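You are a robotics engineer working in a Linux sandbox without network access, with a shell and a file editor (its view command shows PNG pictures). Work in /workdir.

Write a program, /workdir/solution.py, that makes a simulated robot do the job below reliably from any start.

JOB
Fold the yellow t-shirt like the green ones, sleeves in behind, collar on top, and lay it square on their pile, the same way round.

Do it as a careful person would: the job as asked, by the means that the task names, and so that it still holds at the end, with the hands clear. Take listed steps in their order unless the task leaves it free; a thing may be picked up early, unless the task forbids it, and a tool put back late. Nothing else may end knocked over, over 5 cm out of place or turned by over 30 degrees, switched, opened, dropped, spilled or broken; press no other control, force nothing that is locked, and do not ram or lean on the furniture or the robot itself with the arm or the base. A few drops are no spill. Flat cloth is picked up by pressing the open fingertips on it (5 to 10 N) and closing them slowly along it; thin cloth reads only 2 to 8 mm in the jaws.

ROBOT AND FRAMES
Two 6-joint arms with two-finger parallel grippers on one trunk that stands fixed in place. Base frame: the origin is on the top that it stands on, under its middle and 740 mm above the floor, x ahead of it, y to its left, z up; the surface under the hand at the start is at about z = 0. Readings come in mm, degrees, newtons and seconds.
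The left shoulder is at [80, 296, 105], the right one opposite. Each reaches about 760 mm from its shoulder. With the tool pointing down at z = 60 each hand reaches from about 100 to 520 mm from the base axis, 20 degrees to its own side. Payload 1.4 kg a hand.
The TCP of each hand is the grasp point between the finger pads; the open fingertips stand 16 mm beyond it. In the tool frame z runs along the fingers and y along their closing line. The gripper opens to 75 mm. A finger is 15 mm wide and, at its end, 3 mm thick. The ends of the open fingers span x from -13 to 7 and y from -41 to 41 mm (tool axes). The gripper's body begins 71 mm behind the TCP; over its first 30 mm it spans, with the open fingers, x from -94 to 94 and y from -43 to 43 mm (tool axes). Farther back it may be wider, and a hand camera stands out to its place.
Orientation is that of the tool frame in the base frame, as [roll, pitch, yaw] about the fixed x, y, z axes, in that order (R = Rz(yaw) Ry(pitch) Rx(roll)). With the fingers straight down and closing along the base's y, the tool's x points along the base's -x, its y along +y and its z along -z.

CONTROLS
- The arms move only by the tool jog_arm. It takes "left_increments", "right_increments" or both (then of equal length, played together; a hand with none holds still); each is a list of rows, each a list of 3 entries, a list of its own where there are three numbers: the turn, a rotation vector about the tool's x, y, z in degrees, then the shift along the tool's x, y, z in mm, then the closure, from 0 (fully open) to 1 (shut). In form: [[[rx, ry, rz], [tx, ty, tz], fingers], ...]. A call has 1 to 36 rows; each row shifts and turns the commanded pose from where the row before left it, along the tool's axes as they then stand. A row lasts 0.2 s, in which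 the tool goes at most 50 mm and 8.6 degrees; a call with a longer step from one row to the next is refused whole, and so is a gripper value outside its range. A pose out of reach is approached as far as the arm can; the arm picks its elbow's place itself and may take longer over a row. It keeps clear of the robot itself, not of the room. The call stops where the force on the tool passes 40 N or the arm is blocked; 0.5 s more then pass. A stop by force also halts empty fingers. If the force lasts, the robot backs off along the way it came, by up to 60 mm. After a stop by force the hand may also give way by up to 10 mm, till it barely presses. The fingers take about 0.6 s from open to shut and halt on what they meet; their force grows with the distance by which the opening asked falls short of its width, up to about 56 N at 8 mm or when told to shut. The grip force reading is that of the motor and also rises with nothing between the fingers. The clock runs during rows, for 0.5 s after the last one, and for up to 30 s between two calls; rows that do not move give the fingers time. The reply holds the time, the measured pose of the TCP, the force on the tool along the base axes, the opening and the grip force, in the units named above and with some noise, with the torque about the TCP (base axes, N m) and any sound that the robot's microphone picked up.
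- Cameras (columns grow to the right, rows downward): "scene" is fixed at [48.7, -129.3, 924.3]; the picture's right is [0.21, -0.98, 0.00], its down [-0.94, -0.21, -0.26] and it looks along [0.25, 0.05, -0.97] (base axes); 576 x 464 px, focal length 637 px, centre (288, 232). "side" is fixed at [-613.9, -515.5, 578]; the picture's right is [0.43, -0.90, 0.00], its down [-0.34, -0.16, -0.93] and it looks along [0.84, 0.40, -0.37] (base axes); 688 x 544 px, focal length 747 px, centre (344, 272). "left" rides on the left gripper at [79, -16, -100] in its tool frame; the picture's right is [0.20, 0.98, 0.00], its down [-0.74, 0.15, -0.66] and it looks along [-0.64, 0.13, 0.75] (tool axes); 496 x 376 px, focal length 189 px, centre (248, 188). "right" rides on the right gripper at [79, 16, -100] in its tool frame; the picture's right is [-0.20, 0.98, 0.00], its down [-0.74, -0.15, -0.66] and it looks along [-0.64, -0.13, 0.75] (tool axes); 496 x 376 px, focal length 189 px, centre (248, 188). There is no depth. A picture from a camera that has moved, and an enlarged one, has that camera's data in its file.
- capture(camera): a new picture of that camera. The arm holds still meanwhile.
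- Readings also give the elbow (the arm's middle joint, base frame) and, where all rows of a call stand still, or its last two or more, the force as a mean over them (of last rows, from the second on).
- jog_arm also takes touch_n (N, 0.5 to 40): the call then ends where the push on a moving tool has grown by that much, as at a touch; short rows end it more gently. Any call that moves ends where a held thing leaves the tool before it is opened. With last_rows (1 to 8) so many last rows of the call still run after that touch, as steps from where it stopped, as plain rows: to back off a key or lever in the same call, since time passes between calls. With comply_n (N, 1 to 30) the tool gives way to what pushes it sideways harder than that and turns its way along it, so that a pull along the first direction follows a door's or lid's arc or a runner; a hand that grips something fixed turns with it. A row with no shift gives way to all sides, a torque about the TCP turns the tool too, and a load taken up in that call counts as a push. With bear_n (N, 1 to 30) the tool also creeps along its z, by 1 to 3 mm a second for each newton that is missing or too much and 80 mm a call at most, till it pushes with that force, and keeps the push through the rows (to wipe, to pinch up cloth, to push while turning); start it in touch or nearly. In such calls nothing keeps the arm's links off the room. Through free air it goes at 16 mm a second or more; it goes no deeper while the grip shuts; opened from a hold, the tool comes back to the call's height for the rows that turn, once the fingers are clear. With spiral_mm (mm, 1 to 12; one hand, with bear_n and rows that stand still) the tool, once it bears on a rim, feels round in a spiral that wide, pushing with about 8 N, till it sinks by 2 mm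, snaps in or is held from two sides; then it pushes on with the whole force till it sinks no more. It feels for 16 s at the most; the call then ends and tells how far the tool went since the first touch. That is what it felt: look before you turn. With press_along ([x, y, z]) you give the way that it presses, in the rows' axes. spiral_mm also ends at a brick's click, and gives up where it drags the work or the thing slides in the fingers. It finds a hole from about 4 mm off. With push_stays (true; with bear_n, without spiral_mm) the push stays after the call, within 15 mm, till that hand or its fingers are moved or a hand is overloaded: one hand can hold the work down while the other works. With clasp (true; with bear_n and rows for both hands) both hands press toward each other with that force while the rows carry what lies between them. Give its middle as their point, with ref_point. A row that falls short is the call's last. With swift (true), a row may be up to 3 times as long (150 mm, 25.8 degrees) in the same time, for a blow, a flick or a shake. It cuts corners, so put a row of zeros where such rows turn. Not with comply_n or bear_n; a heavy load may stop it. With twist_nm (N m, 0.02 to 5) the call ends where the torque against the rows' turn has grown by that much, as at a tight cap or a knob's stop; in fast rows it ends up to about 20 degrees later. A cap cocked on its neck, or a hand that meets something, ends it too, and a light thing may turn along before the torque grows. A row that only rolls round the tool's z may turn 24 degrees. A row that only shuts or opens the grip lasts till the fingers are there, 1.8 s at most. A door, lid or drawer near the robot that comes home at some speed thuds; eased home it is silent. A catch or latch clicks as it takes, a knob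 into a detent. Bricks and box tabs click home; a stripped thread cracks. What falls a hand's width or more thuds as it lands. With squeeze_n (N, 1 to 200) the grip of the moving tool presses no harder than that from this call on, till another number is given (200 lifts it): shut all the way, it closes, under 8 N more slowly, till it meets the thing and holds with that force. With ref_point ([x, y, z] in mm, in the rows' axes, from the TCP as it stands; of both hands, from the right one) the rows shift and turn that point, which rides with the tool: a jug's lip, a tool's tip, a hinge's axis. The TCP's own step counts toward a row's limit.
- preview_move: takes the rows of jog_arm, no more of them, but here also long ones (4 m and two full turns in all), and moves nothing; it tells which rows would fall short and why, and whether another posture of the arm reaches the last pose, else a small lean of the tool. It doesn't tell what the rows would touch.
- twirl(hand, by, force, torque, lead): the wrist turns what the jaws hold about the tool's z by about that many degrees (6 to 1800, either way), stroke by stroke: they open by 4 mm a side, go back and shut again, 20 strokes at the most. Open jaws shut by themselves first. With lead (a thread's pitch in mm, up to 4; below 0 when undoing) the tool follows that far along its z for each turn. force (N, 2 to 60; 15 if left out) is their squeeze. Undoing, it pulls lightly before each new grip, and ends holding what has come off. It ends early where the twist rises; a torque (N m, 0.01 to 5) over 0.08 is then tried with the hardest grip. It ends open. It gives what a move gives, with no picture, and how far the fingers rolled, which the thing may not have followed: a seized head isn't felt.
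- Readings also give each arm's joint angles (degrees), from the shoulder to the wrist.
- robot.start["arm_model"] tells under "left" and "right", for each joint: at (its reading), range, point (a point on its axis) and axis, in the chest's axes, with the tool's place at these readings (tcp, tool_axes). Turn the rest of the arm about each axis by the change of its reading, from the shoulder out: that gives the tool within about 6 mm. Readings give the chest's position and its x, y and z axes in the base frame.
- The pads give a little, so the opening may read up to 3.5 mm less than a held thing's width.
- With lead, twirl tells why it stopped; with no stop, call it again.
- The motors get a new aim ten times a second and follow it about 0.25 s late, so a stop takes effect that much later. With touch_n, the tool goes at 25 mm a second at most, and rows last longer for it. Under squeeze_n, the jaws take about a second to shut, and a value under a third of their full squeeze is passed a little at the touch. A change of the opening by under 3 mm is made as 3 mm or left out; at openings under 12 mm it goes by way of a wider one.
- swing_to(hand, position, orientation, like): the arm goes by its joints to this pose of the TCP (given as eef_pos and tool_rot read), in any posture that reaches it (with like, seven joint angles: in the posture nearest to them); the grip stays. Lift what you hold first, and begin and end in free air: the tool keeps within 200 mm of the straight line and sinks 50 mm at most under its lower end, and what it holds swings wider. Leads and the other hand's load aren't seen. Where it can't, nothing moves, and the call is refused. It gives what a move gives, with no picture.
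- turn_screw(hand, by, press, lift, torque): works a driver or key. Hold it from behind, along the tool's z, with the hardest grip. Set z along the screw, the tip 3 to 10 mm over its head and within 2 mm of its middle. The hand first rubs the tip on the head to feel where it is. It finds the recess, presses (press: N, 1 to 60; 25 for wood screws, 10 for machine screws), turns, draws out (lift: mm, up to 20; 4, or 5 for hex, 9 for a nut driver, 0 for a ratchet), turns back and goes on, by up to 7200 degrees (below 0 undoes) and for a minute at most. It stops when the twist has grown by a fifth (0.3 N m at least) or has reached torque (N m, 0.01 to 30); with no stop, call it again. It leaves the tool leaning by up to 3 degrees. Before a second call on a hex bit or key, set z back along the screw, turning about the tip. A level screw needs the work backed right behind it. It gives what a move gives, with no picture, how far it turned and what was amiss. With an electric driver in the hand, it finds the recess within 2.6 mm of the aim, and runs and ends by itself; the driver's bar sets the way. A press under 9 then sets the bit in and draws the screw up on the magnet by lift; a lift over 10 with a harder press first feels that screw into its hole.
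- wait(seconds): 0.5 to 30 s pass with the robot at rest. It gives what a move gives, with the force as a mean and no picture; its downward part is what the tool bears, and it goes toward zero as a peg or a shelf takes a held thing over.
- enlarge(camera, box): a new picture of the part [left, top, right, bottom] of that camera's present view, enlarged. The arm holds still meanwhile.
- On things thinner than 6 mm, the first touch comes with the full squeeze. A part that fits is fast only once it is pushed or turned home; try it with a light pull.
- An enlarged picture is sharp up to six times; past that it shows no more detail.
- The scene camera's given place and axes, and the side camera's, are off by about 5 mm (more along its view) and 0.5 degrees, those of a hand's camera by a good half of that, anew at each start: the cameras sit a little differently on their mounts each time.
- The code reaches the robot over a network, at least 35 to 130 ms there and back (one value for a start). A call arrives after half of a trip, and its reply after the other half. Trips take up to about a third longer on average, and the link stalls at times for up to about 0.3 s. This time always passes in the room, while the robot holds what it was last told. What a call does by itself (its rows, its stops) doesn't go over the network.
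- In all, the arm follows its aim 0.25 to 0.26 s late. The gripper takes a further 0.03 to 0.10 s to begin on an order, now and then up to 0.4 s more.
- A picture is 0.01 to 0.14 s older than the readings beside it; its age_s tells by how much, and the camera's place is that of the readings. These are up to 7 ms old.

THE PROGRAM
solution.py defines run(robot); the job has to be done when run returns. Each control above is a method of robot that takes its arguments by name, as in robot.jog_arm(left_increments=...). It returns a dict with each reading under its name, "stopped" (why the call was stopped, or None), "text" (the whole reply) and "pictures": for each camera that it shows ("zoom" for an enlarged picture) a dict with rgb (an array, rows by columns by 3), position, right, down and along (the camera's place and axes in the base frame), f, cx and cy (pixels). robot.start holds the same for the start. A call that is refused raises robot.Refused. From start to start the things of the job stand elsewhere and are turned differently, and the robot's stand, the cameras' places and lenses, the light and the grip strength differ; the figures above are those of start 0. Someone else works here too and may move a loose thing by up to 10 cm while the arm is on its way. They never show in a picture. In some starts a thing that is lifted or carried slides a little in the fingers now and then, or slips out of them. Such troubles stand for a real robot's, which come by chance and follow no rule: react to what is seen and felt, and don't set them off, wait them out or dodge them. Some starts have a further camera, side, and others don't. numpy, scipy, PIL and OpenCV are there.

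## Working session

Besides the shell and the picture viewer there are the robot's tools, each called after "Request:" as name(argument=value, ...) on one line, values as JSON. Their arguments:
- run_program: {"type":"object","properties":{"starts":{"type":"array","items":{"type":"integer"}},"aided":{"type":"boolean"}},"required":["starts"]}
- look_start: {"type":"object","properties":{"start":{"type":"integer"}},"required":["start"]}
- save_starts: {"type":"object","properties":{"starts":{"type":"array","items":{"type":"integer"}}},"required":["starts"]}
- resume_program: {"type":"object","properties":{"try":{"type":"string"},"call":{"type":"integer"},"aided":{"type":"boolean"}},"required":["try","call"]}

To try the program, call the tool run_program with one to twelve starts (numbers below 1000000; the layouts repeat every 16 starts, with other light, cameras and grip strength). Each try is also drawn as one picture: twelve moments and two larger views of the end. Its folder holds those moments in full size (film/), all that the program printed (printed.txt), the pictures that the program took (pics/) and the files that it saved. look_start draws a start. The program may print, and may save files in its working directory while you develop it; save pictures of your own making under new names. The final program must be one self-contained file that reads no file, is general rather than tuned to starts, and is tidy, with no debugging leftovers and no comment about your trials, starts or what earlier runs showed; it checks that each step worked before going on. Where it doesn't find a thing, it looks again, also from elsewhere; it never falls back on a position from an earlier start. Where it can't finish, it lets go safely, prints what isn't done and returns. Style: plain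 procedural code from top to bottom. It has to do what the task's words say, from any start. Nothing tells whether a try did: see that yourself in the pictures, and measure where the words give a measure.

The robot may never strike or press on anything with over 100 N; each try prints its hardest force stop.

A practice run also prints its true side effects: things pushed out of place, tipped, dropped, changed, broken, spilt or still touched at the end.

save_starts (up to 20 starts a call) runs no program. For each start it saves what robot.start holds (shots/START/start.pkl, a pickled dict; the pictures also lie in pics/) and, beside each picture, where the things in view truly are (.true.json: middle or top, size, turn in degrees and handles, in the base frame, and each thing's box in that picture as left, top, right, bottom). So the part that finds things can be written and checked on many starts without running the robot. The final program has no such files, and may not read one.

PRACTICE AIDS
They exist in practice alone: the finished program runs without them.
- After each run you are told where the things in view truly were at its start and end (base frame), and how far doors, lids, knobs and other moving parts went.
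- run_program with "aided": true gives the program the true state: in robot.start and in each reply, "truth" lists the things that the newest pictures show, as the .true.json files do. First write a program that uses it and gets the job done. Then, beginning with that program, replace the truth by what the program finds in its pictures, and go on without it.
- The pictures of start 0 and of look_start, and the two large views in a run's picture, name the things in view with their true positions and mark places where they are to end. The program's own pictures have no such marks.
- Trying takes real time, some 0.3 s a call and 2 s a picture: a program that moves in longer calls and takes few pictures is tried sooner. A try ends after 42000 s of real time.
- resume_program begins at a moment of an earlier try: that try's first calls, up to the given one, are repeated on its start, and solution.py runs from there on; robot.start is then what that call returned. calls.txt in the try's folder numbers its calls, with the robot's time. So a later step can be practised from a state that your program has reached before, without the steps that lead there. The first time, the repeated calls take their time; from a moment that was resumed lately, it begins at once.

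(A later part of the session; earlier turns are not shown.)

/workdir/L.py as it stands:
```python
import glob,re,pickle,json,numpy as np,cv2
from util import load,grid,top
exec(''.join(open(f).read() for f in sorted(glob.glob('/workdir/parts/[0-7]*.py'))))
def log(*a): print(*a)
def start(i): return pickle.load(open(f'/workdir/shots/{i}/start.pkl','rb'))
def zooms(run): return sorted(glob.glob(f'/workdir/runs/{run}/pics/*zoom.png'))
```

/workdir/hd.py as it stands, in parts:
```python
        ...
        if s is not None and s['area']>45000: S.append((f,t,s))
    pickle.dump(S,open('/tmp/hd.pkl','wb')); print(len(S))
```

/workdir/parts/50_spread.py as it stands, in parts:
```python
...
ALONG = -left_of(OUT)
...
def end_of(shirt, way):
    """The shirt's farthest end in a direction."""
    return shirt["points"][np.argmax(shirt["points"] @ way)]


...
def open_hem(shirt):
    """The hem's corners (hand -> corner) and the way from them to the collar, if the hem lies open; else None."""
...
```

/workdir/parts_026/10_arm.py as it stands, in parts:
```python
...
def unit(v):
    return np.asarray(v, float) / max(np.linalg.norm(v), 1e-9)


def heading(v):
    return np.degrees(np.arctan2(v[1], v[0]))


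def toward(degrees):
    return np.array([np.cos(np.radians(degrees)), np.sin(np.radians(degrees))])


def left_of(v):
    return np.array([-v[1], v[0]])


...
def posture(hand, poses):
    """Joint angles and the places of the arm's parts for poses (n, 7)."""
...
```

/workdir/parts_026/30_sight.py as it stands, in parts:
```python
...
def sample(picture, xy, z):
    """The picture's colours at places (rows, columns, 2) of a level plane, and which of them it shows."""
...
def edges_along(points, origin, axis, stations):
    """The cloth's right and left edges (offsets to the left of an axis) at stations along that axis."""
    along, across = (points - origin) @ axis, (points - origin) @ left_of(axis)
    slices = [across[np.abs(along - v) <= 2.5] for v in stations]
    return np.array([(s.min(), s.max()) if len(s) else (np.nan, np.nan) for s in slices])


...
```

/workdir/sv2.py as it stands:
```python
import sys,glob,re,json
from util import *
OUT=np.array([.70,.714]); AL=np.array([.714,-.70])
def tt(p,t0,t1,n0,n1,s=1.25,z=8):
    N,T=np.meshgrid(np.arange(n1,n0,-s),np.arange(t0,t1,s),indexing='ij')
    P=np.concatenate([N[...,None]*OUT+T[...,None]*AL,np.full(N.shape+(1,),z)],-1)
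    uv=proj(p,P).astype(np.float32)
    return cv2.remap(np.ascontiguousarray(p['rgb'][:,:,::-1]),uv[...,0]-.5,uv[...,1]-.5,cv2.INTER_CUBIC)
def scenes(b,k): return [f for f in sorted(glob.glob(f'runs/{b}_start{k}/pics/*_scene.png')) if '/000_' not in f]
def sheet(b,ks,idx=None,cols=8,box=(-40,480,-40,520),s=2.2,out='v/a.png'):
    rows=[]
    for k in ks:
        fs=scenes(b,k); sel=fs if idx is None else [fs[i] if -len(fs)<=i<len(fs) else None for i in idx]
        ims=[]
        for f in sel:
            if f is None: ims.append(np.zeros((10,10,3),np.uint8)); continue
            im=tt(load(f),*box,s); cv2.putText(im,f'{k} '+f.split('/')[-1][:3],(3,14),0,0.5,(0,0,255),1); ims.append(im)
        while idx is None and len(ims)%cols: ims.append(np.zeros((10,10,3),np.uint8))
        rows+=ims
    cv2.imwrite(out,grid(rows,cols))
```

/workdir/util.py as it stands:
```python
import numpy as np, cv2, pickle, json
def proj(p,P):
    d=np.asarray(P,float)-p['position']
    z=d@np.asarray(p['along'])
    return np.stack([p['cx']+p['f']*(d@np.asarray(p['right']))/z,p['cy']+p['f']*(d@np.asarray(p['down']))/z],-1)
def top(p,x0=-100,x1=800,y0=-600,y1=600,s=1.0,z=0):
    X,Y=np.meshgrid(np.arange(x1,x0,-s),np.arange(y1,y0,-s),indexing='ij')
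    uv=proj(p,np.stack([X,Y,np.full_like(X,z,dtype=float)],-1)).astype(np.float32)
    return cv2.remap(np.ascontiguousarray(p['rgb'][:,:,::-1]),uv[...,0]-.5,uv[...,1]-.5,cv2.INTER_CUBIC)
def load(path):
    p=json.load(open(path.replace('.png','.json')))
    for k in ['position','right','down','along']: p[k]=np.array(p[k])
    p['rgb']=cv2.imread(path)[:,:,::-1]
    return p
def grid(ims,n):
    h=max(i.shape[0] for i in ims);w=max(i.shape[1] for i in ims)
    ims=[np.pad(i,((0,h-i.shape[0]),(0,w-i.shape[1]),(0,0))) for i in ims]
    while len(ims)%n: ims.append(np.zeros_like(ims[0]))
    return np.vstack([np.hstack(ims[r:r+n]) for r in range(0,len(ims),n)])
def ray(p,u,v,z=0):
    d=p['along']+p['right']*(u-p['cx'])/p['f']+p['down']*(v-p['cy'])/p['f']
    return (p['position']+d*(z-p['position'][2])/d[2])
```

```bash
cd /workdir && cat > hd2.py <<'E'
from L import *
from sv2 import tt, AL
S=pickle.load(open('/tmp/hd.pkl','rb'))
def stitches(p, middle, axis, stations, edge):
    u=np.arange(-130.,131.); v=np.arange(-45.,70.)
    col,_=sample(p, middle+u[:,None,None]*-left_of(axis)+v[None,:,None]*axis, 6.0)
    r=ndimage.gaussian_filter(np.log(col[...,:2].sum(-1)+8.),(4.,1.2),order=(0,2))
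    inside=v-np.interp(u,stations,edge)[:,None]
    return np.where((inside>8)&(inside<24),r,0).max(1)
def cands(shirt,p):
    out=[]
    for turn in np.arange(-180.,180.,15.):
        a,b=(end_of(shirt,toward(heading(OUT)+turn+k)) for k in (39.,-39.))
        if not 250<np.linalg.norm(b-a)<345 or any(np.allclose(a,o[0],atol=6) and np.allclose(b,o[1],atol=6) for o in out): continue
        axis=-left_of(unit(b-a)); st=np.arange(-110.,111.,10.)
        e=edges_along(shirt['points'],0.5*(a+b),-left_of(axis),st)[:,0]
        if not (np.abs(e)<40).all(): continue
        r=stitches(p,0.5*(a+b),axis,st,e)[20:-20]
        out.append((a,b,axis,r,np.abs(e).mean()))
    return out
rows=[]
for f,t,s in S:
    p=load(f); H=np.array(t[0][:2])[:,:2]
    old=open_hem(s)
    for a,b,axis,r,un in cands(s,p):
        err=min(max(np.linalg.norm(a-H[0]),np.linalg.norm(b-H[1])),max(np.linalg.norm(a-H[1]),np.linalg.norm(b-H[0])))
        isold=old is not None and any(np.linalg.norm(a-c)<15 for c in old[0].values()) and any(np.linalg.norm(b-c)<15 for c in old[0].values())
        rows.append((err,f[5:].replace('/pics/','/')[:-10],round(s['area']/1e3),np.round(1000*np.percentile(r,[15,30,50]),1),round(un),round(np.linalg.norm(a-b)),isold))
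for r in sorted(rows,key=lambda r:-r[3][1]):
    if r[0]>25 or r[3][1]<9 or not r[-1]: print(round(r[0]),*r[1:])
print(len(rows),sum(r[0]<25 for r in rows))
E
python hd2.py | head -90
```

```text
42 018_start20/080 69 [27.1 29.8 32.7] 10 278 False
44 018_start20/080 69 [24.  28.4 30.8] 10 277 False
26 018_start19/020 121 [24.8 25.7 26.9] 2 305 True
17 019_start34/020 103 [25.  25.6 26.7] 11 296 False
44 018_start20/080 69 [21.6 25.3 28.2] 16 289 False
41 018_start16/022 112 [22.9 23.9 25. ] 5 269 False
57 019_start40/019 101 [22.  23.1 24.6] 5 259 False
25 018_start17/022 97 [20.8 22.4 23.4] 7 281 True
303 017_start0/021 90 [ 5.8 22.3 25.8] 14 309 False
18 019_start32/021 109 [21.2 22.1 23.2] 5 289 False
38 019_start36/051 80 [18.8 21.6 24.3] 8 274 False
25 019_start36/051 80 [18.6 21.2 23.5] 14 296 False
301 017_start0/021 90 [ 8.  20.7 23.8] 18 300 False
30 017_start4/132 77 [18.6 20.6 22.3] 13 293 False
32 017_start4/132 77 [19.4 20.6 21.8] 1 273 False
24 019_start36/051 80 [15.9 20.1 22.1] 14 288 False
46 019_start41/050 64 [17.8 19.8 21.1] 11 275 False
59 019_start41/088 100 [16.4 19.6 21.3] 7 251 True
27 018_start21/033 140 [11.2 19.4 21.6] 1 301 True
33 017_start3/033 137 [16.9 19.1 20.6] 21 304 False
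28 017_start3/033 137 [16.9 19.1 21. ] 18 299 False
29 017_start9/032 134 [17.6 18.9 19.9] 1 278 True
59 019_start41/088 100 [16.8 18.9 20.5] 13 257 True
58 019_start41/088 100 [16.8 18.8 20.5] 12 267 False
48 019_start41/098 97 [17.7 18.8 19.8] 2 253 True
46 019_start41/098 97 [16.9 18.8 20. ] 2 259 True
30 017_start9/032 134 [17.9 18.6 20. ] 14 296 False
99 018_start23/096 56 [14.3 18.5 21.6] 24 251 False
58 019_start41/088 100 [15.8 18.3 20.4] 15 273 False
30 017_start9/032 134 [17.  18.2 19.7] 4 284 True
36 017_start3/033 137 [11.6 17.8 19.6] 6 255 False
56 017_start4/132 77 [15.7 17.7 19.4] 12 288 False
21 017_start6/021 107 [15.8 17.5 19.2] 17 299 False
19 018_start22/019 107 [ 4.8 17.2 23.3] 5 281 False
25 018_start22/019 107 [ 4.  16.9 22.8] 2 268 True
28 018_start22/019 107 [ 6.5 14.9 21.8] 16 298 False
23 017_start9/021 109 [11.  14.5 16.8] 11 310 False
17 018_start25/073 57 [ 7.  14.4 16.7] 17 265 False
70 018_start25/054 70 [ 9.6 13.1 16. ] 11 252 False
114 018_start23/038 85 [ 9.8 13.  18.1] 12 302 False
38 019_start41/063 76 [ 4.6 12.1 15.9] 16 289 False
40 018_start25/054 70 [10.  12.  14.5] 11 254 False
269 018_start25/104 78 [ 3.8 11.4 16.1] 12 262 False
278 018_start20/097 66 [ 6.1 11.2 17.9] 9 330 False
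14 018_start17/037 131 [ 2.3 11.  21.3] 1 269 False
109 019_start37/023 83 [ 5.1 10.7 16.1] 8 275 True
25 017_start1/019 108 [ 2.8  9.5 20.6] 6 253 False
25 019_start39/019 116 [ 2.3  9.5 13.3] 16 291 False
23 019_start37/083 87 [ 4.8  8.7 14.2] 12 295 True
23 019_start37/093 128 [ 5.5  8.7 13.3] 6 299 True
9 019_start39/019 116 [ 1.9  8.7 14. ] 4 271 True
110 019_start37/023 83 [ 7.3  8.6 12.2] 11 251 False
31 019_start37/083 87 [ 4.9  8.6 14.3] 10 288 True
32 019_start37/102 130 [ 4.7  8.6 13.2] 7 301 True
31 019_start37/083 87 [ 4.9  8.4 14.1] 13 294 True
52 019_start37/102 130 [ 3.7  8.4 12.9] 9 276 False
18 017_start1/019 108 [ 2.9  8.2 22.3] 2 251 False
304 018_start23/021 61 [ 2.7  8.  20.9] 15 313 False
323 018_start23/058 55 [6.6 7.8 9.1] 5 323 False
62 019_start37/045 109 [ 0.7  7.7 12.4] 23 251 False
32 019_start37/093 128 [ 4.2  7.7 13.2] 7 287 True
19 017_start1/019 108 [ 2.8  7.4 22.5] 5 276 True
329 019_start41/088 100 [4.6 7.4 9.3] 7 309 False
406 019_start43/020 90 [3.5 7.2 8.7] 24 272 False
108 019_start37/023 83 [ 3.6  7.1 16. ] 11 292 False
406 019_start43/020 90 [3.3 7.1 9. ] 20 263 False
311 018_start23/021 61 [ 2.9  7.  21.3] 19 320 False
325 019_start41/088 100 [4.5 6.9 9.5] 8 309 False
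325 019_start41/088 100 [4.6 6.8 9.4] 9 303 False
384 019_start36/115 78 [ 3.2  6.4 11.1] 18 264 False
98 018_start27/039 93 [4.  6.1 9.4] 15 315 False
321 019_start41/088 100 [4.4 6.1 8.2] 12 324 False
32 018_start20/064 125 [ 3.1  5.8 23.5] 4 273 True
14 018_start17/037 131 [ 2.3  5.5 20.8] 3 289 True
46 018_start20/097 66 [ 3.3  5.5 18.6] 6 254 False
19 019_start39/019 116 [ 1.8  5.5 12.8] 6 276 True
336 019_start41/098 97 [ 3.2  5.5 12.5] 14 338 False
25 018_start20/097 66 [ 3.2  5.4 16.4] 16 275 False
38 018_start20/097 66 [ 3.3  5.4 17.8] 8 262 False
360 018_start19/020 121 [3.7 5.2 8. ] 6 272 False
126 019_start38/028 98 [ 1.8  5.2 12. ] 11 251 False
30 018_start20/031 107 [3.  5.1 8.5] 6 286 True
24 018_start20/064 125 [ 3.2  5.1 21.4] 4 257 False
360 017_start1/019 108 [ 4.1  4.9 12.1] 7 283 False
269 018_start20/064 125 [3.6 4.9 6.6] 8 259 False
324 018_start22/019 107 [ 2.5  4.9 12.4] 15 255 False
30 018_start20/031 107 [2.9 4.8 7.7] 4 284 True
372 018_start23/038 85 [ 2.6  4.7 10.9] 17 266 False
311 018_start27/087 88 [3.5 4.7 6.5] 6 267 False
120 019_start38/028 98 [ 2.6  4.7 15.3] 17 303 FalseTraceback (most recent call last):
  File "/workdir/hd2.py", line 30, in <module>
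    if r[0]>25 or r[3][1]<9 or not r[-1]: print(round(r[0]),*r[1:])
                                          ~~~~~^^^^^^^^^^^^^^^^^^^^
BrokenPipeError: [Errno 32] Broken pipe
```

```bash
cd /workdir && cat > hd3.py <<'E'
exec(open('hd2.py').read().split('rows=[]')[0])
ims=[]
def px(q): return (int((q@ALONG+40)/2.2),int((500-q@OUT)/2.2))
for f,t,s in S:
    p=load(f); H=np.array(t[0][:2])[:,:2]; old=open_hem(s); C=cands(s,p)
    if old is not None and s['area']>101000: continue
    im=tt(p,-40,480,-20,500,2.2)
    for h in H: cv2.circle(im,px(h),4,(255,0,0),1)
    if C:
        c=max(C,key=lambda c:np.median(c[3])+0.0001*(np.linalg.norm(c[0]-c[1])-c[4])); m=1000*np.median(c[3])
        if m>11: cv2.line(im,px(c[0]),px(c[1]),(0,0,255),1)
    else: m=0
    if old: cv2.line(im,px(old[0]['left'])+np.array([2,2]),px(old[0]['right'])+np.array([2,2]),(0,160,0),1)
    cv2.putText(im,f"{f[6:8]}_{f.split('start')[1].replace('/pics/',' ')[:-10]} {m:.0f} a{s['area']/1e3:.0f}",(2,12),0,0.42,(0,0,0),1); ims.append(im)
print(len(ims)); cv2.imwrite('v/a.png',grid(ims[:48],8))
E
python hd3.py
```

```text
45
```

View /workdir/v/a.png

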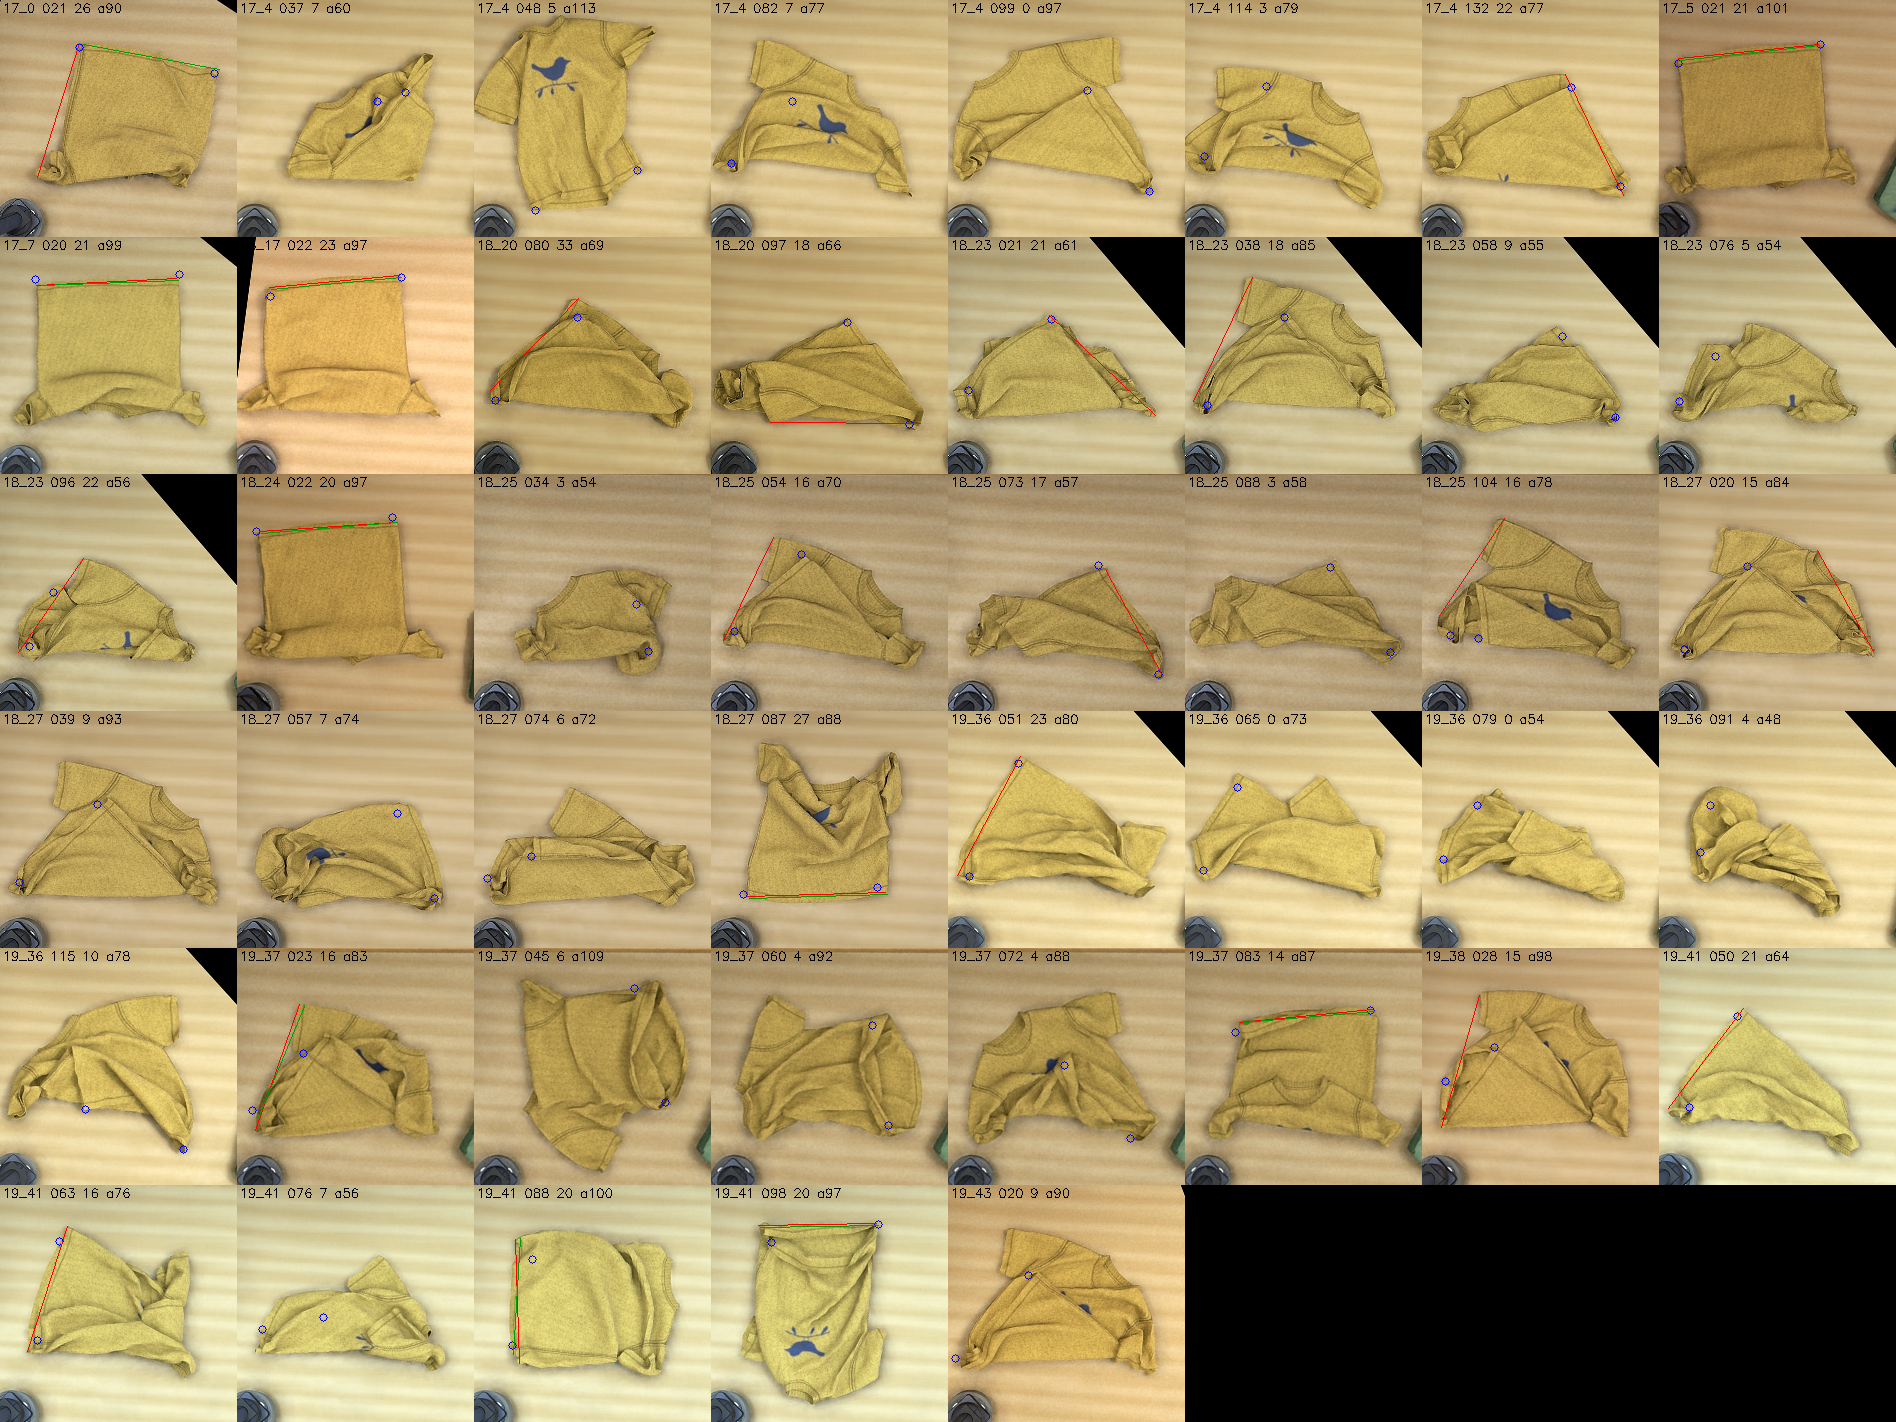

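```bash
cd /workdir && for k in 35 40; do echo "== $k"; grep -v "truth\|green" runs/019_start$k/log.txt | cut -c1-200 | grep -B7 -A3 "STOP"; done; grep -c STOP runs/01[89]*/log.txt | tr '\n' ' '; grep -h "STOP" runs/018*/log.txt | cut -c1-220
```

```text
== 35
LOOK 2.5 area 30 print 0 []
  hover 5.1 r [154,-173,44,-12,1,1] e[-7,-3,6] gap 43.0
  pinch 8.5 r [167,-169,21,-10,1,1] e[-3,4,5] gap 1.8
  hover 17.3 l [305,142,29,-1,-1,-7] e[-7,5,9] gap 37.1
  pinch 20.6 l [311,126,3,1,-2,-9] e[3,-4,16] gap 2.7
  widen 411 405
STOP stopped in row 9 (right hand): the held thing left the tool; the commanded pose is now the measured one [] [([90.0, 70.0, 22.0], [-0.2, -0.6, -0.8]), ([366.0, -204.0, 17.0], [-0.2, 0.4, 0.4])]
LOOK 34.6 area 101 print 0 ['ends']
  hover 38.8 l [283,256,27,-1,-1,31] e[-7,2,7] gap 37.3 r [473,58,49,30,1,-2] e[2,-4,14] gap 37.4
  pinch 42.6 l [289,248,2,0,0,31] e[5,0,13] gap 4.0 r [477,72,6,34,2,-2] e[16,6,24] gap 2.9
--
  past 64.0 [8, 9, 8, 5, 4, 3, 2, 0, 1, 0, -1, -1, -2, -1, 2, 4, 7, 6] [12.  3.]
  past 65.0 [3, 6, 5, 4, 3, 1, 2, 0, 1, 1, -1, -1, -2, -1, 2, 4, 7, 6] [7. 3.]
STRIP 69.6 -1.0 [83, 84, 86, 85, 84, 83, 84, 83, 84, 84, 82, 82, 82, 84, 85, 88, 91, 91, 92] 8.0
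STRIP 69.6 1.0 [141, 141, 144, 148, 150, 150, 150, 150, 150, 150, 151, 152, 176, 174, 172, 165, 158, 152, 141] 94.0
  hover 73.2 l [536,56,48,25,19,-40] e[-9,3,14] gap 36.5 r [342,-197,25,-2,1,-25] e[-11,-5,5] gap 36.5
  edge left 29.5 [550.  51.  13.]
  edge right 2.5 [ 355. -191.    3.]
STOP stopped in row 6 (left hand): the force on the tool passed its limit at 84 N (the readings are from after the stop); the commanded pose is now the measured one [] [([564.0, 31.0, 23.0], [-13.3, 9
  edge left None [564.  30.  24.]
  pinch 79.8 l [552,43,14,27,21,-40] e[10,-13,18] gap 1.8 r [348,-186,3,1,0,-25] e[7,-7,17] gap 2.2
  past 81.8 [0, 1, 0, -2, 3, 4, 5, 5, 5, 4, 5, 5, 14, 19, 6, 3, 1, -1] [ 2. 11.]
== 40
LOOK 57.0 area 132 print 0 ['ends', 'hem']
STRIP 57.0 -1.0 [151, 155, 156, 158, 159, 160, 160, 161, 160, 160, 161, 192, 191, 191, 189, 188, 188, 183, 146] 111.0
STRIP 57.0 1.0 [154, 157, 159, 157, 157, 159, 158, 160, 160, 162, 162, 172, 190, 171, 162, 164, 158, 142, 123] 107.0
  hover 60.7 l [328,259,26,2,3,-58] e[-8,-1,6] gap 36.7 r [101,41,33,0,1,17] e[0,-2,13] gap 35.6
  edge left -4.5 [340. 258.   4.]
  edge right 36.5 [100.  43.  12.]
  edge right 17.5 [79. 56. 11.]
STOP None ["row 5 (row 5: the arm would meet the robot's body; short by 15.0 mm and 0.0 degrees)"] [([66.0, 65.0, 22.0], [0.8, -0.4, 3.0])]
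  edge right 3.5 [66. 65. 23.]
  pinch 68.6 l [347,250,2,3,3,-58] e[-3,1,15] gap 2.2 r [75,49,13,2,1,18] e[-7,4,10] gap 2.0
REACH right -4.8 [82. 47.  8. -6.  0. 17.  1.]
--
  pinch 90.2 l [562,56,13,33,23,-37] e[18,-17,28] gap 2.5 r [314,-161,1,0,-2,-25] e[7,-5,17] gap 2.5
  past 92.2 [-23, -13, -8, -4, 0, 3, 3, 2, 2, 3, 2, 1, 6, 12, 4, -6, -9, 99] [-8.  3.]
  past 93.2 [-23, -11, -7, -4, 0, 3, 3, 2, 3, 3, 2, 1, 8, 12, 7, -8, -8, -10] [-8.  2.]
STRIP 102.7 -1.0 [70, 75, 75, 76, 78, 78, 80, 80, 81, 82, 81, 84, 83, 86, 87, 87, 86, 84, 75] 4.0
STRIP 102.7 1.0 [68, 69, 75, 74, 79, 82, 84, 83, 85, 85, 86, 83, 91, 95, 93, 78, 75, 73, 71] 16.0
HALF 102.7 -2 172 -29 68 5 67
  hover 106.6 l [424,214,17,34,-16,8] e[-12,2,-3] gap 37.0 r [494,105,35,37,11,-2] e[-7,-10,-6] gap 36.7
STOP stopped in row 3 (right hand): the force on the tool passed its limit at 40 N (the readings are from after the stop); the commanded pose is now the measured one [] [([442.0, 210.0, 15.0], [0.6, -
  edge left None [442. 210.  15.]
  edge right None [509. 116.  30.]
  pinch 111.9 l [442,197,16,43,-17,8] e[23,-1,22] gap 2.2 r [513,112,30,46,9,-3] e[33,-2,29] gap 0.0
runs/018_start16/log.txt:1 runs/018_start17/log.txt:1 runs/018_start18/log.txt:1 runs/018_start19/log.txt:0 runs/018_start20/log.txt:0 runs/018_start21/log.txt:0 runs/018_start22/log.txt:0 runs/018_start23/log.txt:3 runs/018_start24/log.txt:0 runs/018_start25/log.txt:4 runs/018_start26/log.txt:0 runs/018_start27/log.txt:1 runs/019_start32/log.txt:0 runs/019_start33/log.txt:1 runs/019_start34/log.txt:0 runs/019_start35/log.txt:2 runs/019_start36/log.txt:0 runs/019_start37/log.txt:0 runs/019_start38/log.txt:0 runs/019_start39/log.txt:0 runs/019_start40/log.txt:2 runs/019_start41/log.txt:0 runs/019_start42/log.txt:0 runs/019_start43/log.txt:0 STOP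 stopped in row 5 (right hand): the held thing left the tool; the commanded pose is now the measured one [] [([267.0, 38.0, 123.0], [0.2, 0.4, 0.5]), ([362.0, -46.0, 123.0], [-0.6, -0.5, 0.5])]
STOP stopped in row 6 (left hand): the held thing left the tool; the commanded pose is now the measured one [] [([297.0, 228.0, 3.0], [1.0, -0.3, 2.8]), ([507.0, 80.0, 10.0], [0.4, -0.5, 0.2])]
STOP stopped in row 3 (left hand): the force on the tool passed its limit at 40 N (the readings are from after the stop); the commanded pose is now the measured one [] [([321.0, 94.0, 14.0], [-0.3, 0.8, 2.1]), ([398.0, 1
STOP stopped in row 6 (right hand): the held thing left the tool; the commanded pose is now the measured one [] [([97.0, 96.0, 10.0], [0.6, 0.2, 1.8])]
STOP stopped in row 5 (left hand): the held thing left the tool; the commanded pose is now the measured one [] [([316.0, 86.0, 5.0], [-0.4, -0.6, 3.0])]
STOP stopped in row 5 (right hand): the held thing left the tool; the commanded pose is now the measured one [] [([95.0, 64.0, 14.0], [0.4, -0.6, 2.8])]
STOP stopped in row 10 (right hand): the held thing left the tool; the commanded pose is now the measured one [] [([287.0, -7.0, 447.0], [0.0, -0.2, -0.1])]
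STOP stopped in row 5 (right hand): the held thing left the tool; the commanded pose is now the measured one [] [([261.0, -207.0, 6.0], [-0.4, 0.7, 3.5])]
STOP stopped in row 6 (left hand): the held thing left the tool; the commanded pose is now the measured one [] [([351.0, 137.0, 4.0], [1.1, 0.8, 1.9])]
STOP None ["row 2 (row 2: the arm would meet the robot's body; short by 6.0 mm and 0.0 degrees)"] [([99.0, 106.0, 14.0], [0.6, 1.1, 5.5])]
STOP stopped in row 6 (left hand): the held thing left the tool; the commanded pose is now the measured one [] [([339.0, 107.0, 4.0], [0.0, -0.3, 3.1]), ([426.0, -126.0, 2.0], [-0.5, 0.5, 1.4])]
```

```bash
cd /workdir && grep -h "STOP.*84" runs/019_start35/log.txt; python - <<E
from L import *
for h,p in [('left',[550,51,0,25,19,-40,0]),('left',[568,30,-5,25,19,-40,0]),('left',[568,30,-5,35,19,-40,0]),('right',[512,116,0,37,11,-2,0]),('right',[558,43,0,44,-4,6,0]),('left',[562,56,0,33,23,-37,0])]:
    a,s,_=posture(h,np.array(p,float)); print(h,p,a.round(),(0.8-s/200).round(2))
E
grep -h "pinch" runs/019*/log.txt | grep "l \[5[0-9][0-9]" | cut -c1-75; grep -h "edge left" runs/019*/log.txt | grep "\[5" 
```

```text
STOP stopped in row 6 (left hand): the force on the tool passed its limit at 84 N (the readings are from after the stop); the commanded pose is now the measured one [] [([564.0, 31.0, 23.0], [-13.3, 9.1, -2.2])]
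left [550, 51, 0, 25, 19, -40, 0] [[-31.  50.  60.  46.  69. -44.]] [0.69]
left [568, 30, -5, 25, 19, -40, 0] [[-32.  59.  45.  52.  69. -44.]] [0.86]
left [568, 30, -5, 35, 19, -40, 0] [[-32.  47.  71.  28.  69. -43.]] [0.54]
right [512, 116, 0, 37, 11, -2, 0] [[39. 59. 49. 36. 77. -5.]] [0.82]
right [558, 43, 0, 44, -4, 6, 0] [[35. 48. 72. 16. 95.  7.]] [0.52]
left [562, 56, 0, 33, 23, -37, 0] [[-32.  46.  72.  32.  64. -42.]] [0.53]
  pinch 85.4 l [543,31,8,27,21,-38] e[14,-11,27] gap 2.2 r [329,-186,1,1,-2
  pinch 80.0 l [555,14,16,32,24,-36] e[15,-13,29] gap 0.0 r [338,-206,1,1,-
  pinch 85.7 l [544,34,16,33,23,-37] e[15,-22,28] gap 2.4
  pinch 80.1 l [544,28,12,27,20,-38] e[9,-12,28] gap 2.2 r [330,-194,2,2,-1
  pinch 79.8 l [552,43,14,27,21,-40] e[10,-13,18] gap 1.8 r [348,-186,3,1,0
  pinch 107.5 l [550,18,11,28,20,-35] e[13,-10,29] gap 2.6 r [324,-196,1,1,
  pinch 80.8 l [553,21,11,28,20,-36] e[13,-13,27] gap 1.8 r [358,-206,2,2,-
  pinch 90.2 l [562,56,13,33,23,-37] e[18,-17,28] gap 2.5 r [314,-161,1,0,-
  pinch 80.2 l [533,37,6,28,20,-37] e[15,-13,26] gap 2.2 r [328,-204,2,1,-1
  pinch 103.3 l [549,40,8,28,19,-35] e[13,-13,25] gap 2.2 r [319,-191,2,1,-
  edge left 14.5 [536.  33.   8.]
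  edge left 7.5 [541.  23.   9.]
  edge left 25.5 [544.  31.  16.]
  edge left -1.5 [549.   6.  16.]
  edge left 9.5 [543.  28.  16.]
  edge left 16.5 [538.  33.  11.]
  edge left 4.5 [540.  23.  11.]
  edge left 29.5 [550.  51.  13.]
  edge left None [564.  30.  24.]
  edge left 14.5 [541.  30.  10.]
  edge left 15.5 [544.  21.   9.]
  edge left 6.5 [550.   9.  10.]
  edge left 15.5 [544.  39.  11.]
  edge left 17.5 [547.  31.  11.]
  edge left 7.5 [550.  14.  12.]
  edge left 7.5 [556.  52.  13.]
  edge left 10.5 [529.  37.   7.]
  edge left 8.5 [530.  30.   7.]
  edge left 9.5 [542.  37.   9.]
  edge left 7.5 [545.  33.  10.]
```

```bash
cd /workdir && python - <<E
from sv2 import *
import re
ims=[]
for k in (32,33,34,35,38,39,40,42,43):
    L=open(f'runs/019_start{k}/log.txt').read().split('\n'); fs=scenes('019',k); i=-1; picks=[]
    for j,l in enumerate(L):
        if l.strip().startswith('truth'): i+=1
        if l.startswith('STRIP') and '-1.0' in l: picks.append(i)
        if l.startswith('HALF'): break
    for q in (picks[0],picks[-1]):
        im=tt(load(fs[q]),(0 if q==picks[0] else 83),(430 if q==picks[0] else 343),-30,470,1.25); cv2.putText(im,str(k),(3,16),0,0.6,(0,0,255),2); ims.append(im)
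rows=[np.hstack(ims[i:i+6]) for i in (0,6,12)]
cv2.imwrite('v/a.png',np.vstack(rows))
E
```

```text
(no output)
```

View /workdir/v/a.png

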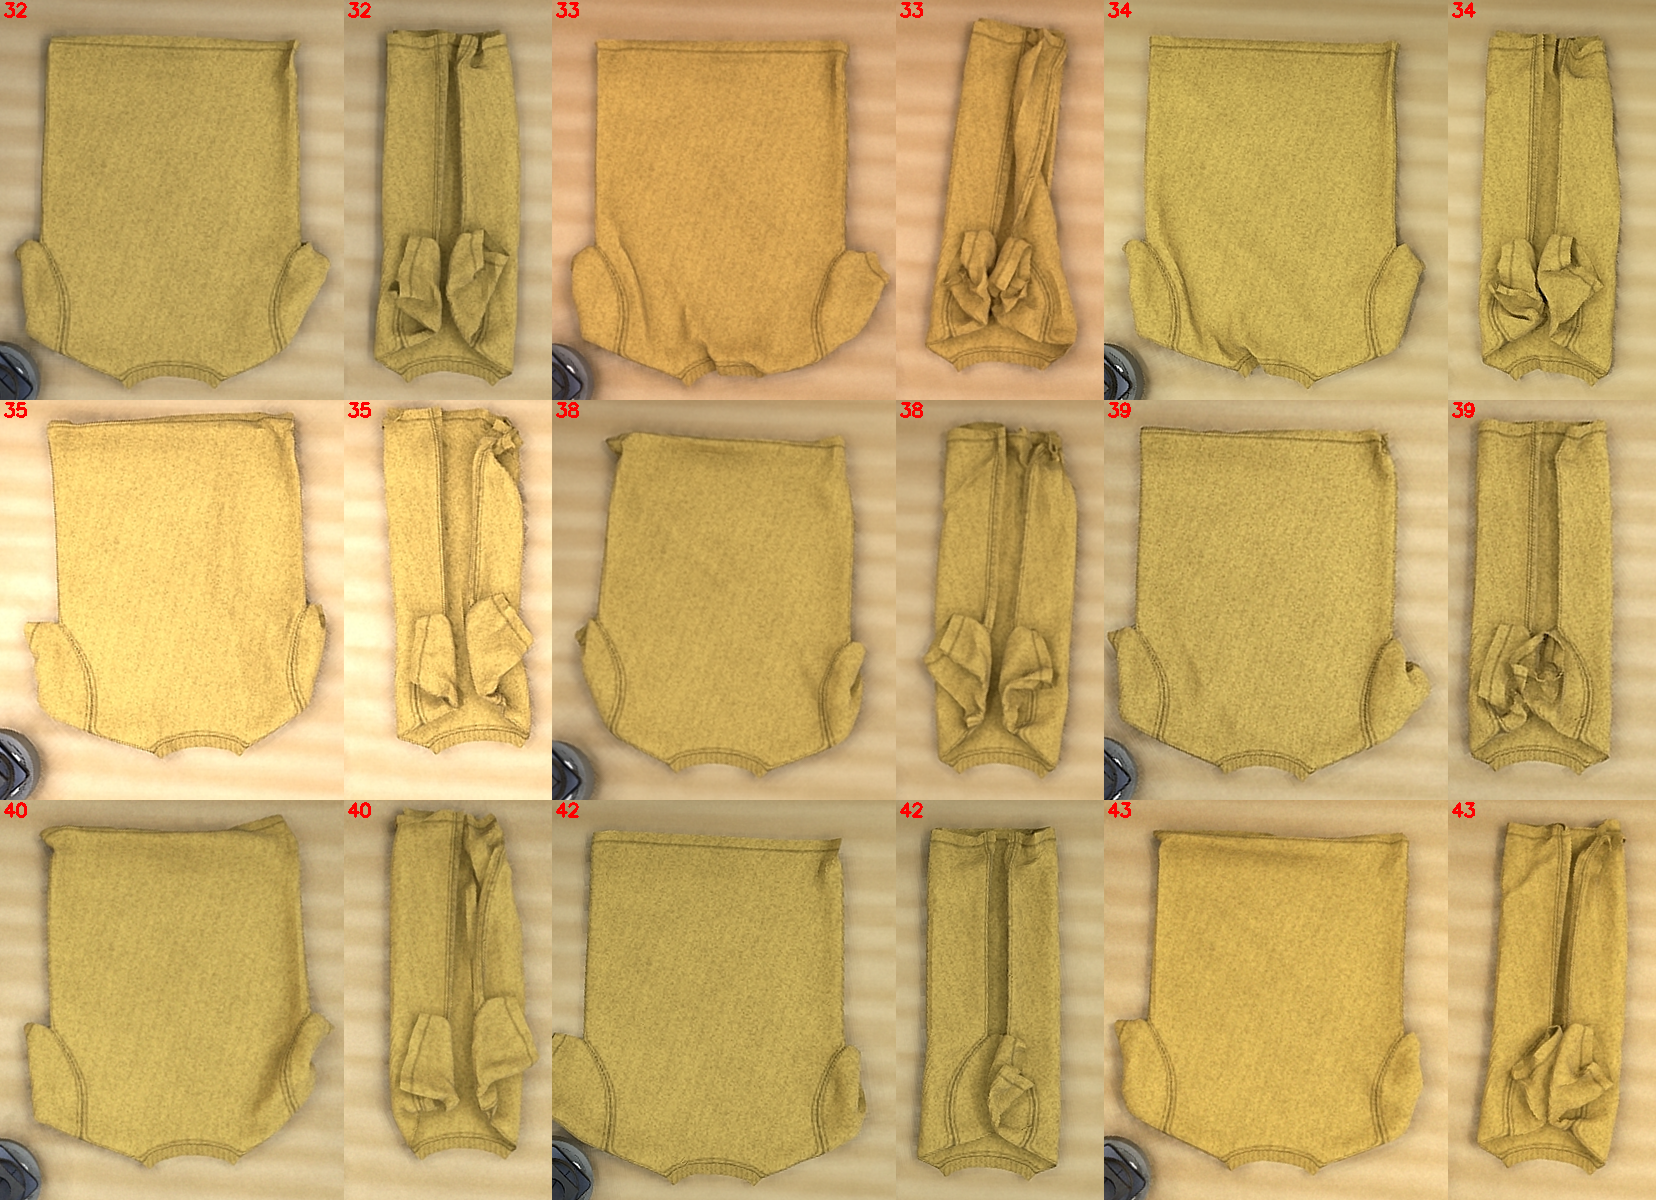

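```bash
cd /workdir && python - <<E
from sv2 import *
d='runs/029_start32/pics/'
a=[cv2.resize(cv2.imread(d+f)[80:230,40:210],(680,600),interpolation=cv2.INTER_CUBIC) for f in ('134_right.png','144_right.png')]
a.append(cv2.resize(cv2.imread(d+'125_zoom.png'),(600,600)))
b=[tt(load(d+f),60,400,40,400,0.6) for f in ('099_scene.png','118_scene.png')]
b.append(cv2.resize(cv2.imread(d+'120_zoom.png'),(600,600)))
cv2.imwrite('v/a.png',grid(a+b,3))
E
```

```text
(no output)
```

View /workdir/v/a.png

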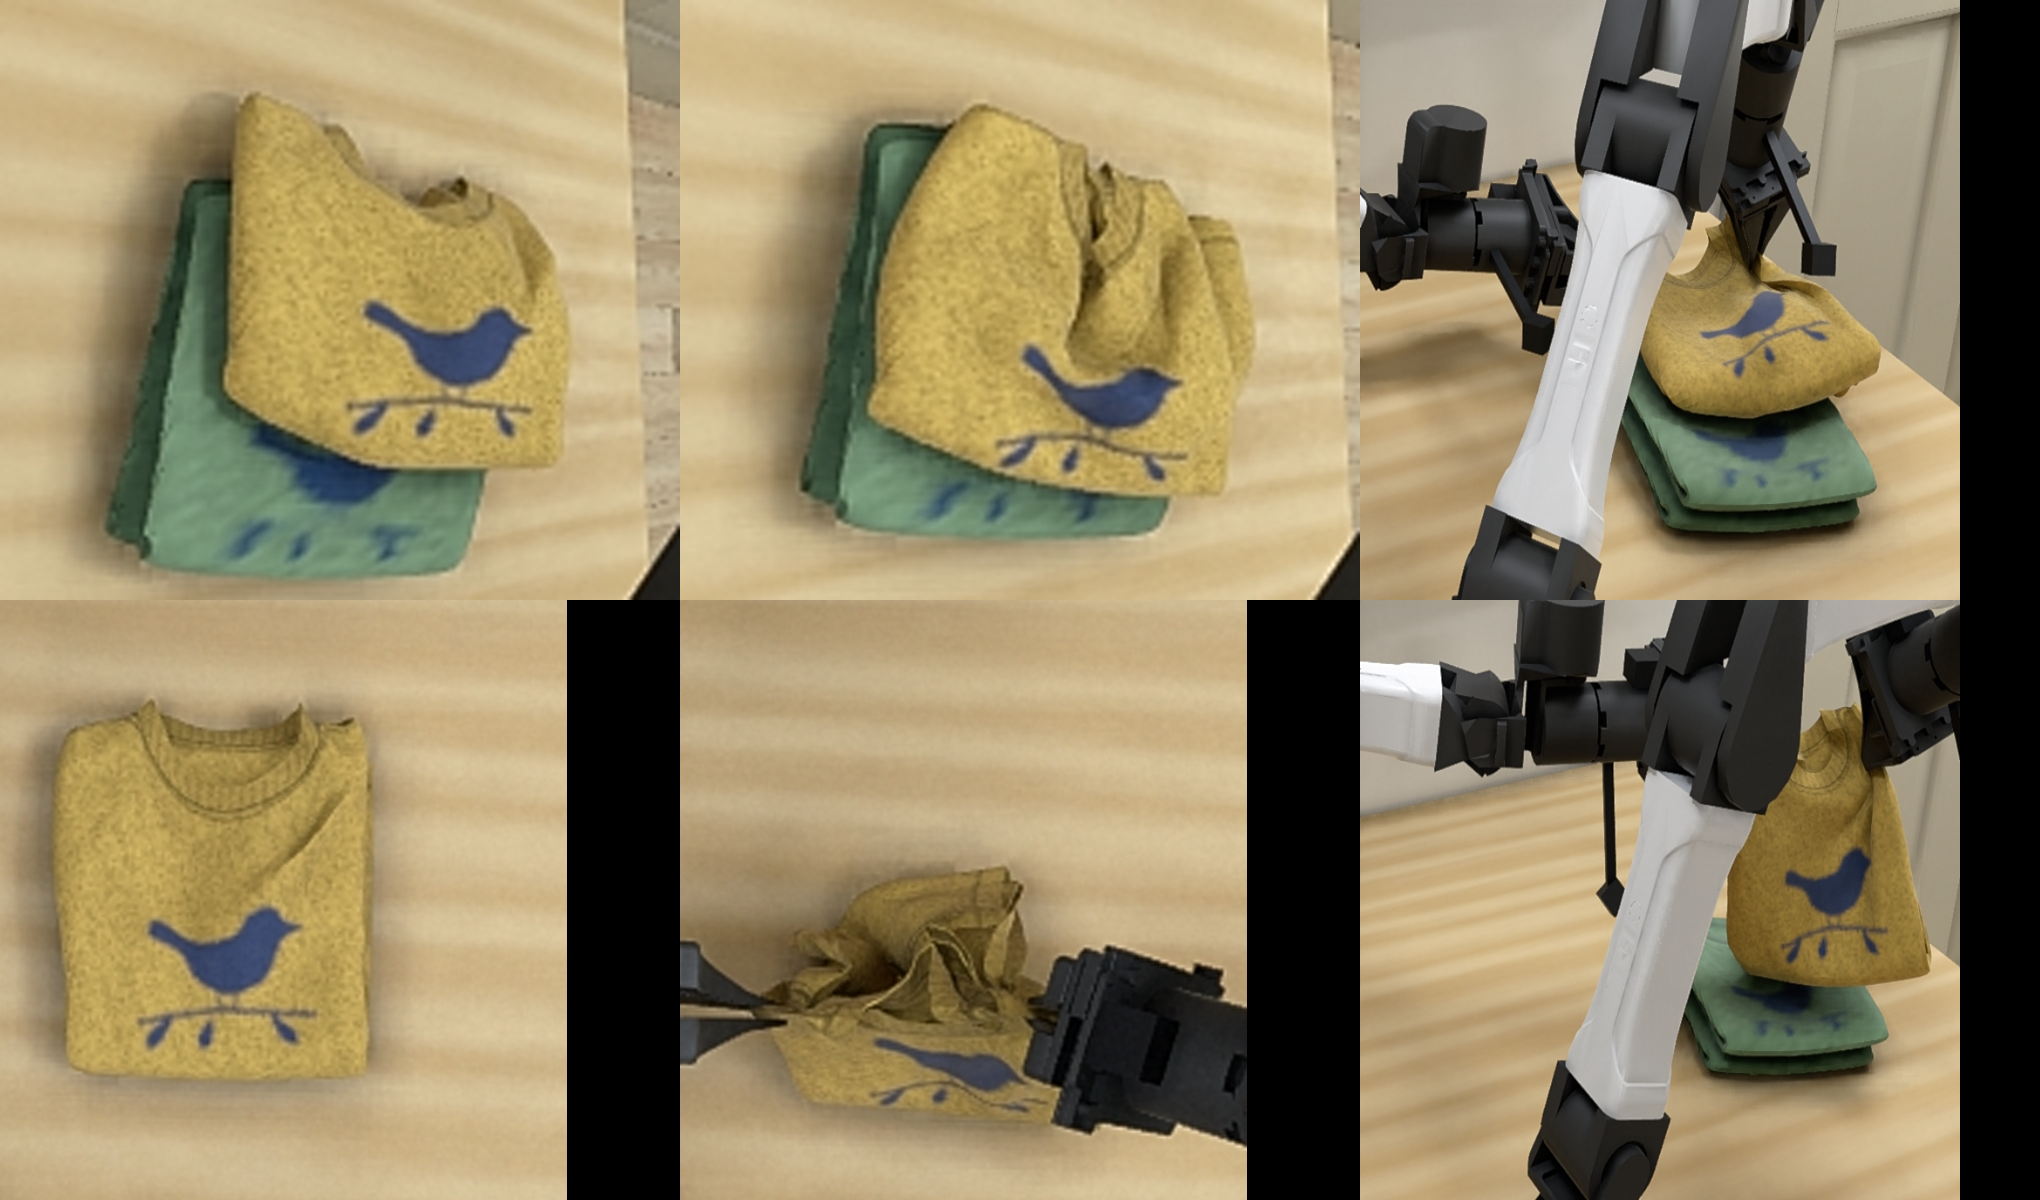

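```bash
cd /workdir && sed -n '/^TRAIL/,$p' parts_018/70_stack.py | sed -n '/^def trail\|^def steer\|^def towing\|^def draw\|^def hitch/,/^$/p' | head -70; for k in 16 17 18 19 21 22 24 26; do echo -n "$k: "; ls runs/018_start$k/pics | grep png | tail -7 | tr '\n' ' '; echo; done; python - <<E
from sv2 import *
ims=[]
for k in (16,17,18,19,21,22,24,26):
    d=f'runs/018_start{k}/pics/'
    s=scenes('018',k); r=sorted(glob.glob(d+'*_right.png'))
    ims.append(cv2.resize(tt(load(s[-1]),150,650,-60,440,1.6),(312,312)))
    ims.append(cv2.resize(cv2.imread(r[-2]),(412,312)))
    ims.append(cv2.resize(cv2.imread(r[-1]),(412,312))[:,30:300])
rows=[np.hstack(ims[i:i+6]) for i in range(0,24,6)]
cv2.imwrite('v/a.png',np.vstack(rows))
E
```

```text
def towing_route(hold, turned, middle, axis, pile, grip):
    """Waypoints that draw the held corner up over the pile's edge and down at its place."""
    places, ways, _ = tow_line(middle, axis, pile, grip)
    gone = np.concatenate([[0.0], np.cumsum(np.linalg.norm(np.diff(places, axis=0), axis=1))])
    heights = PILE_TOP + np.minimum(np.minimum(5.0 + 1.2 * gone, 52.0), 14.0 + 0.35 * (gone[-1] - gone))
    route = []
    for xy, z, way, share in zip(places[1:], heights[1:], ways[1:], gone[1:] / gone[-1]):
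        turn = wrap(heading(way) - heading(ways[0]))
        route.append(tipped("right", carried("right", hold, xy, z, turn=turn + turned + 30.0 * share), way, 25.0))
    return np.array([changed(pose, spin=np.clip(pose[5], -105.0, 105.0)) for pose in route])

16: 105_right.png 108_right.png 111_left.png 112_right.png 114_left.png 115_right.png 121_left.png 
17: 089_right.png 093_right.png 097_scene.png 099_right.png 101_right.png 102_right.png 107_right.png 
18: 112_left.png 116_right.png 120_scene.png 122_right.png 124_right.png 126_right.png 131_right.png 
19: 077_right.png 079_right.png 081_right.png 083_right.png 086_right.png 088_right.png 090_right.png 
21: 078_right.png 082_right.png 087_scene.png 089_right.png 092_right.png 094_right.png 099_right.png 
22: 046_right.png 049_right.png 057_right.png 060_right.png 066_scene.png 069_left.png 075_left.png 
24: 113_left.png 117_right.png 121_scene.png 123_right.png 125_right.png 127_right.png 132_right.png 
26: 084_left.png 088_right.png 093_scene.png 095_right.png 097_right.png 098_right.png 103_right.png 
```

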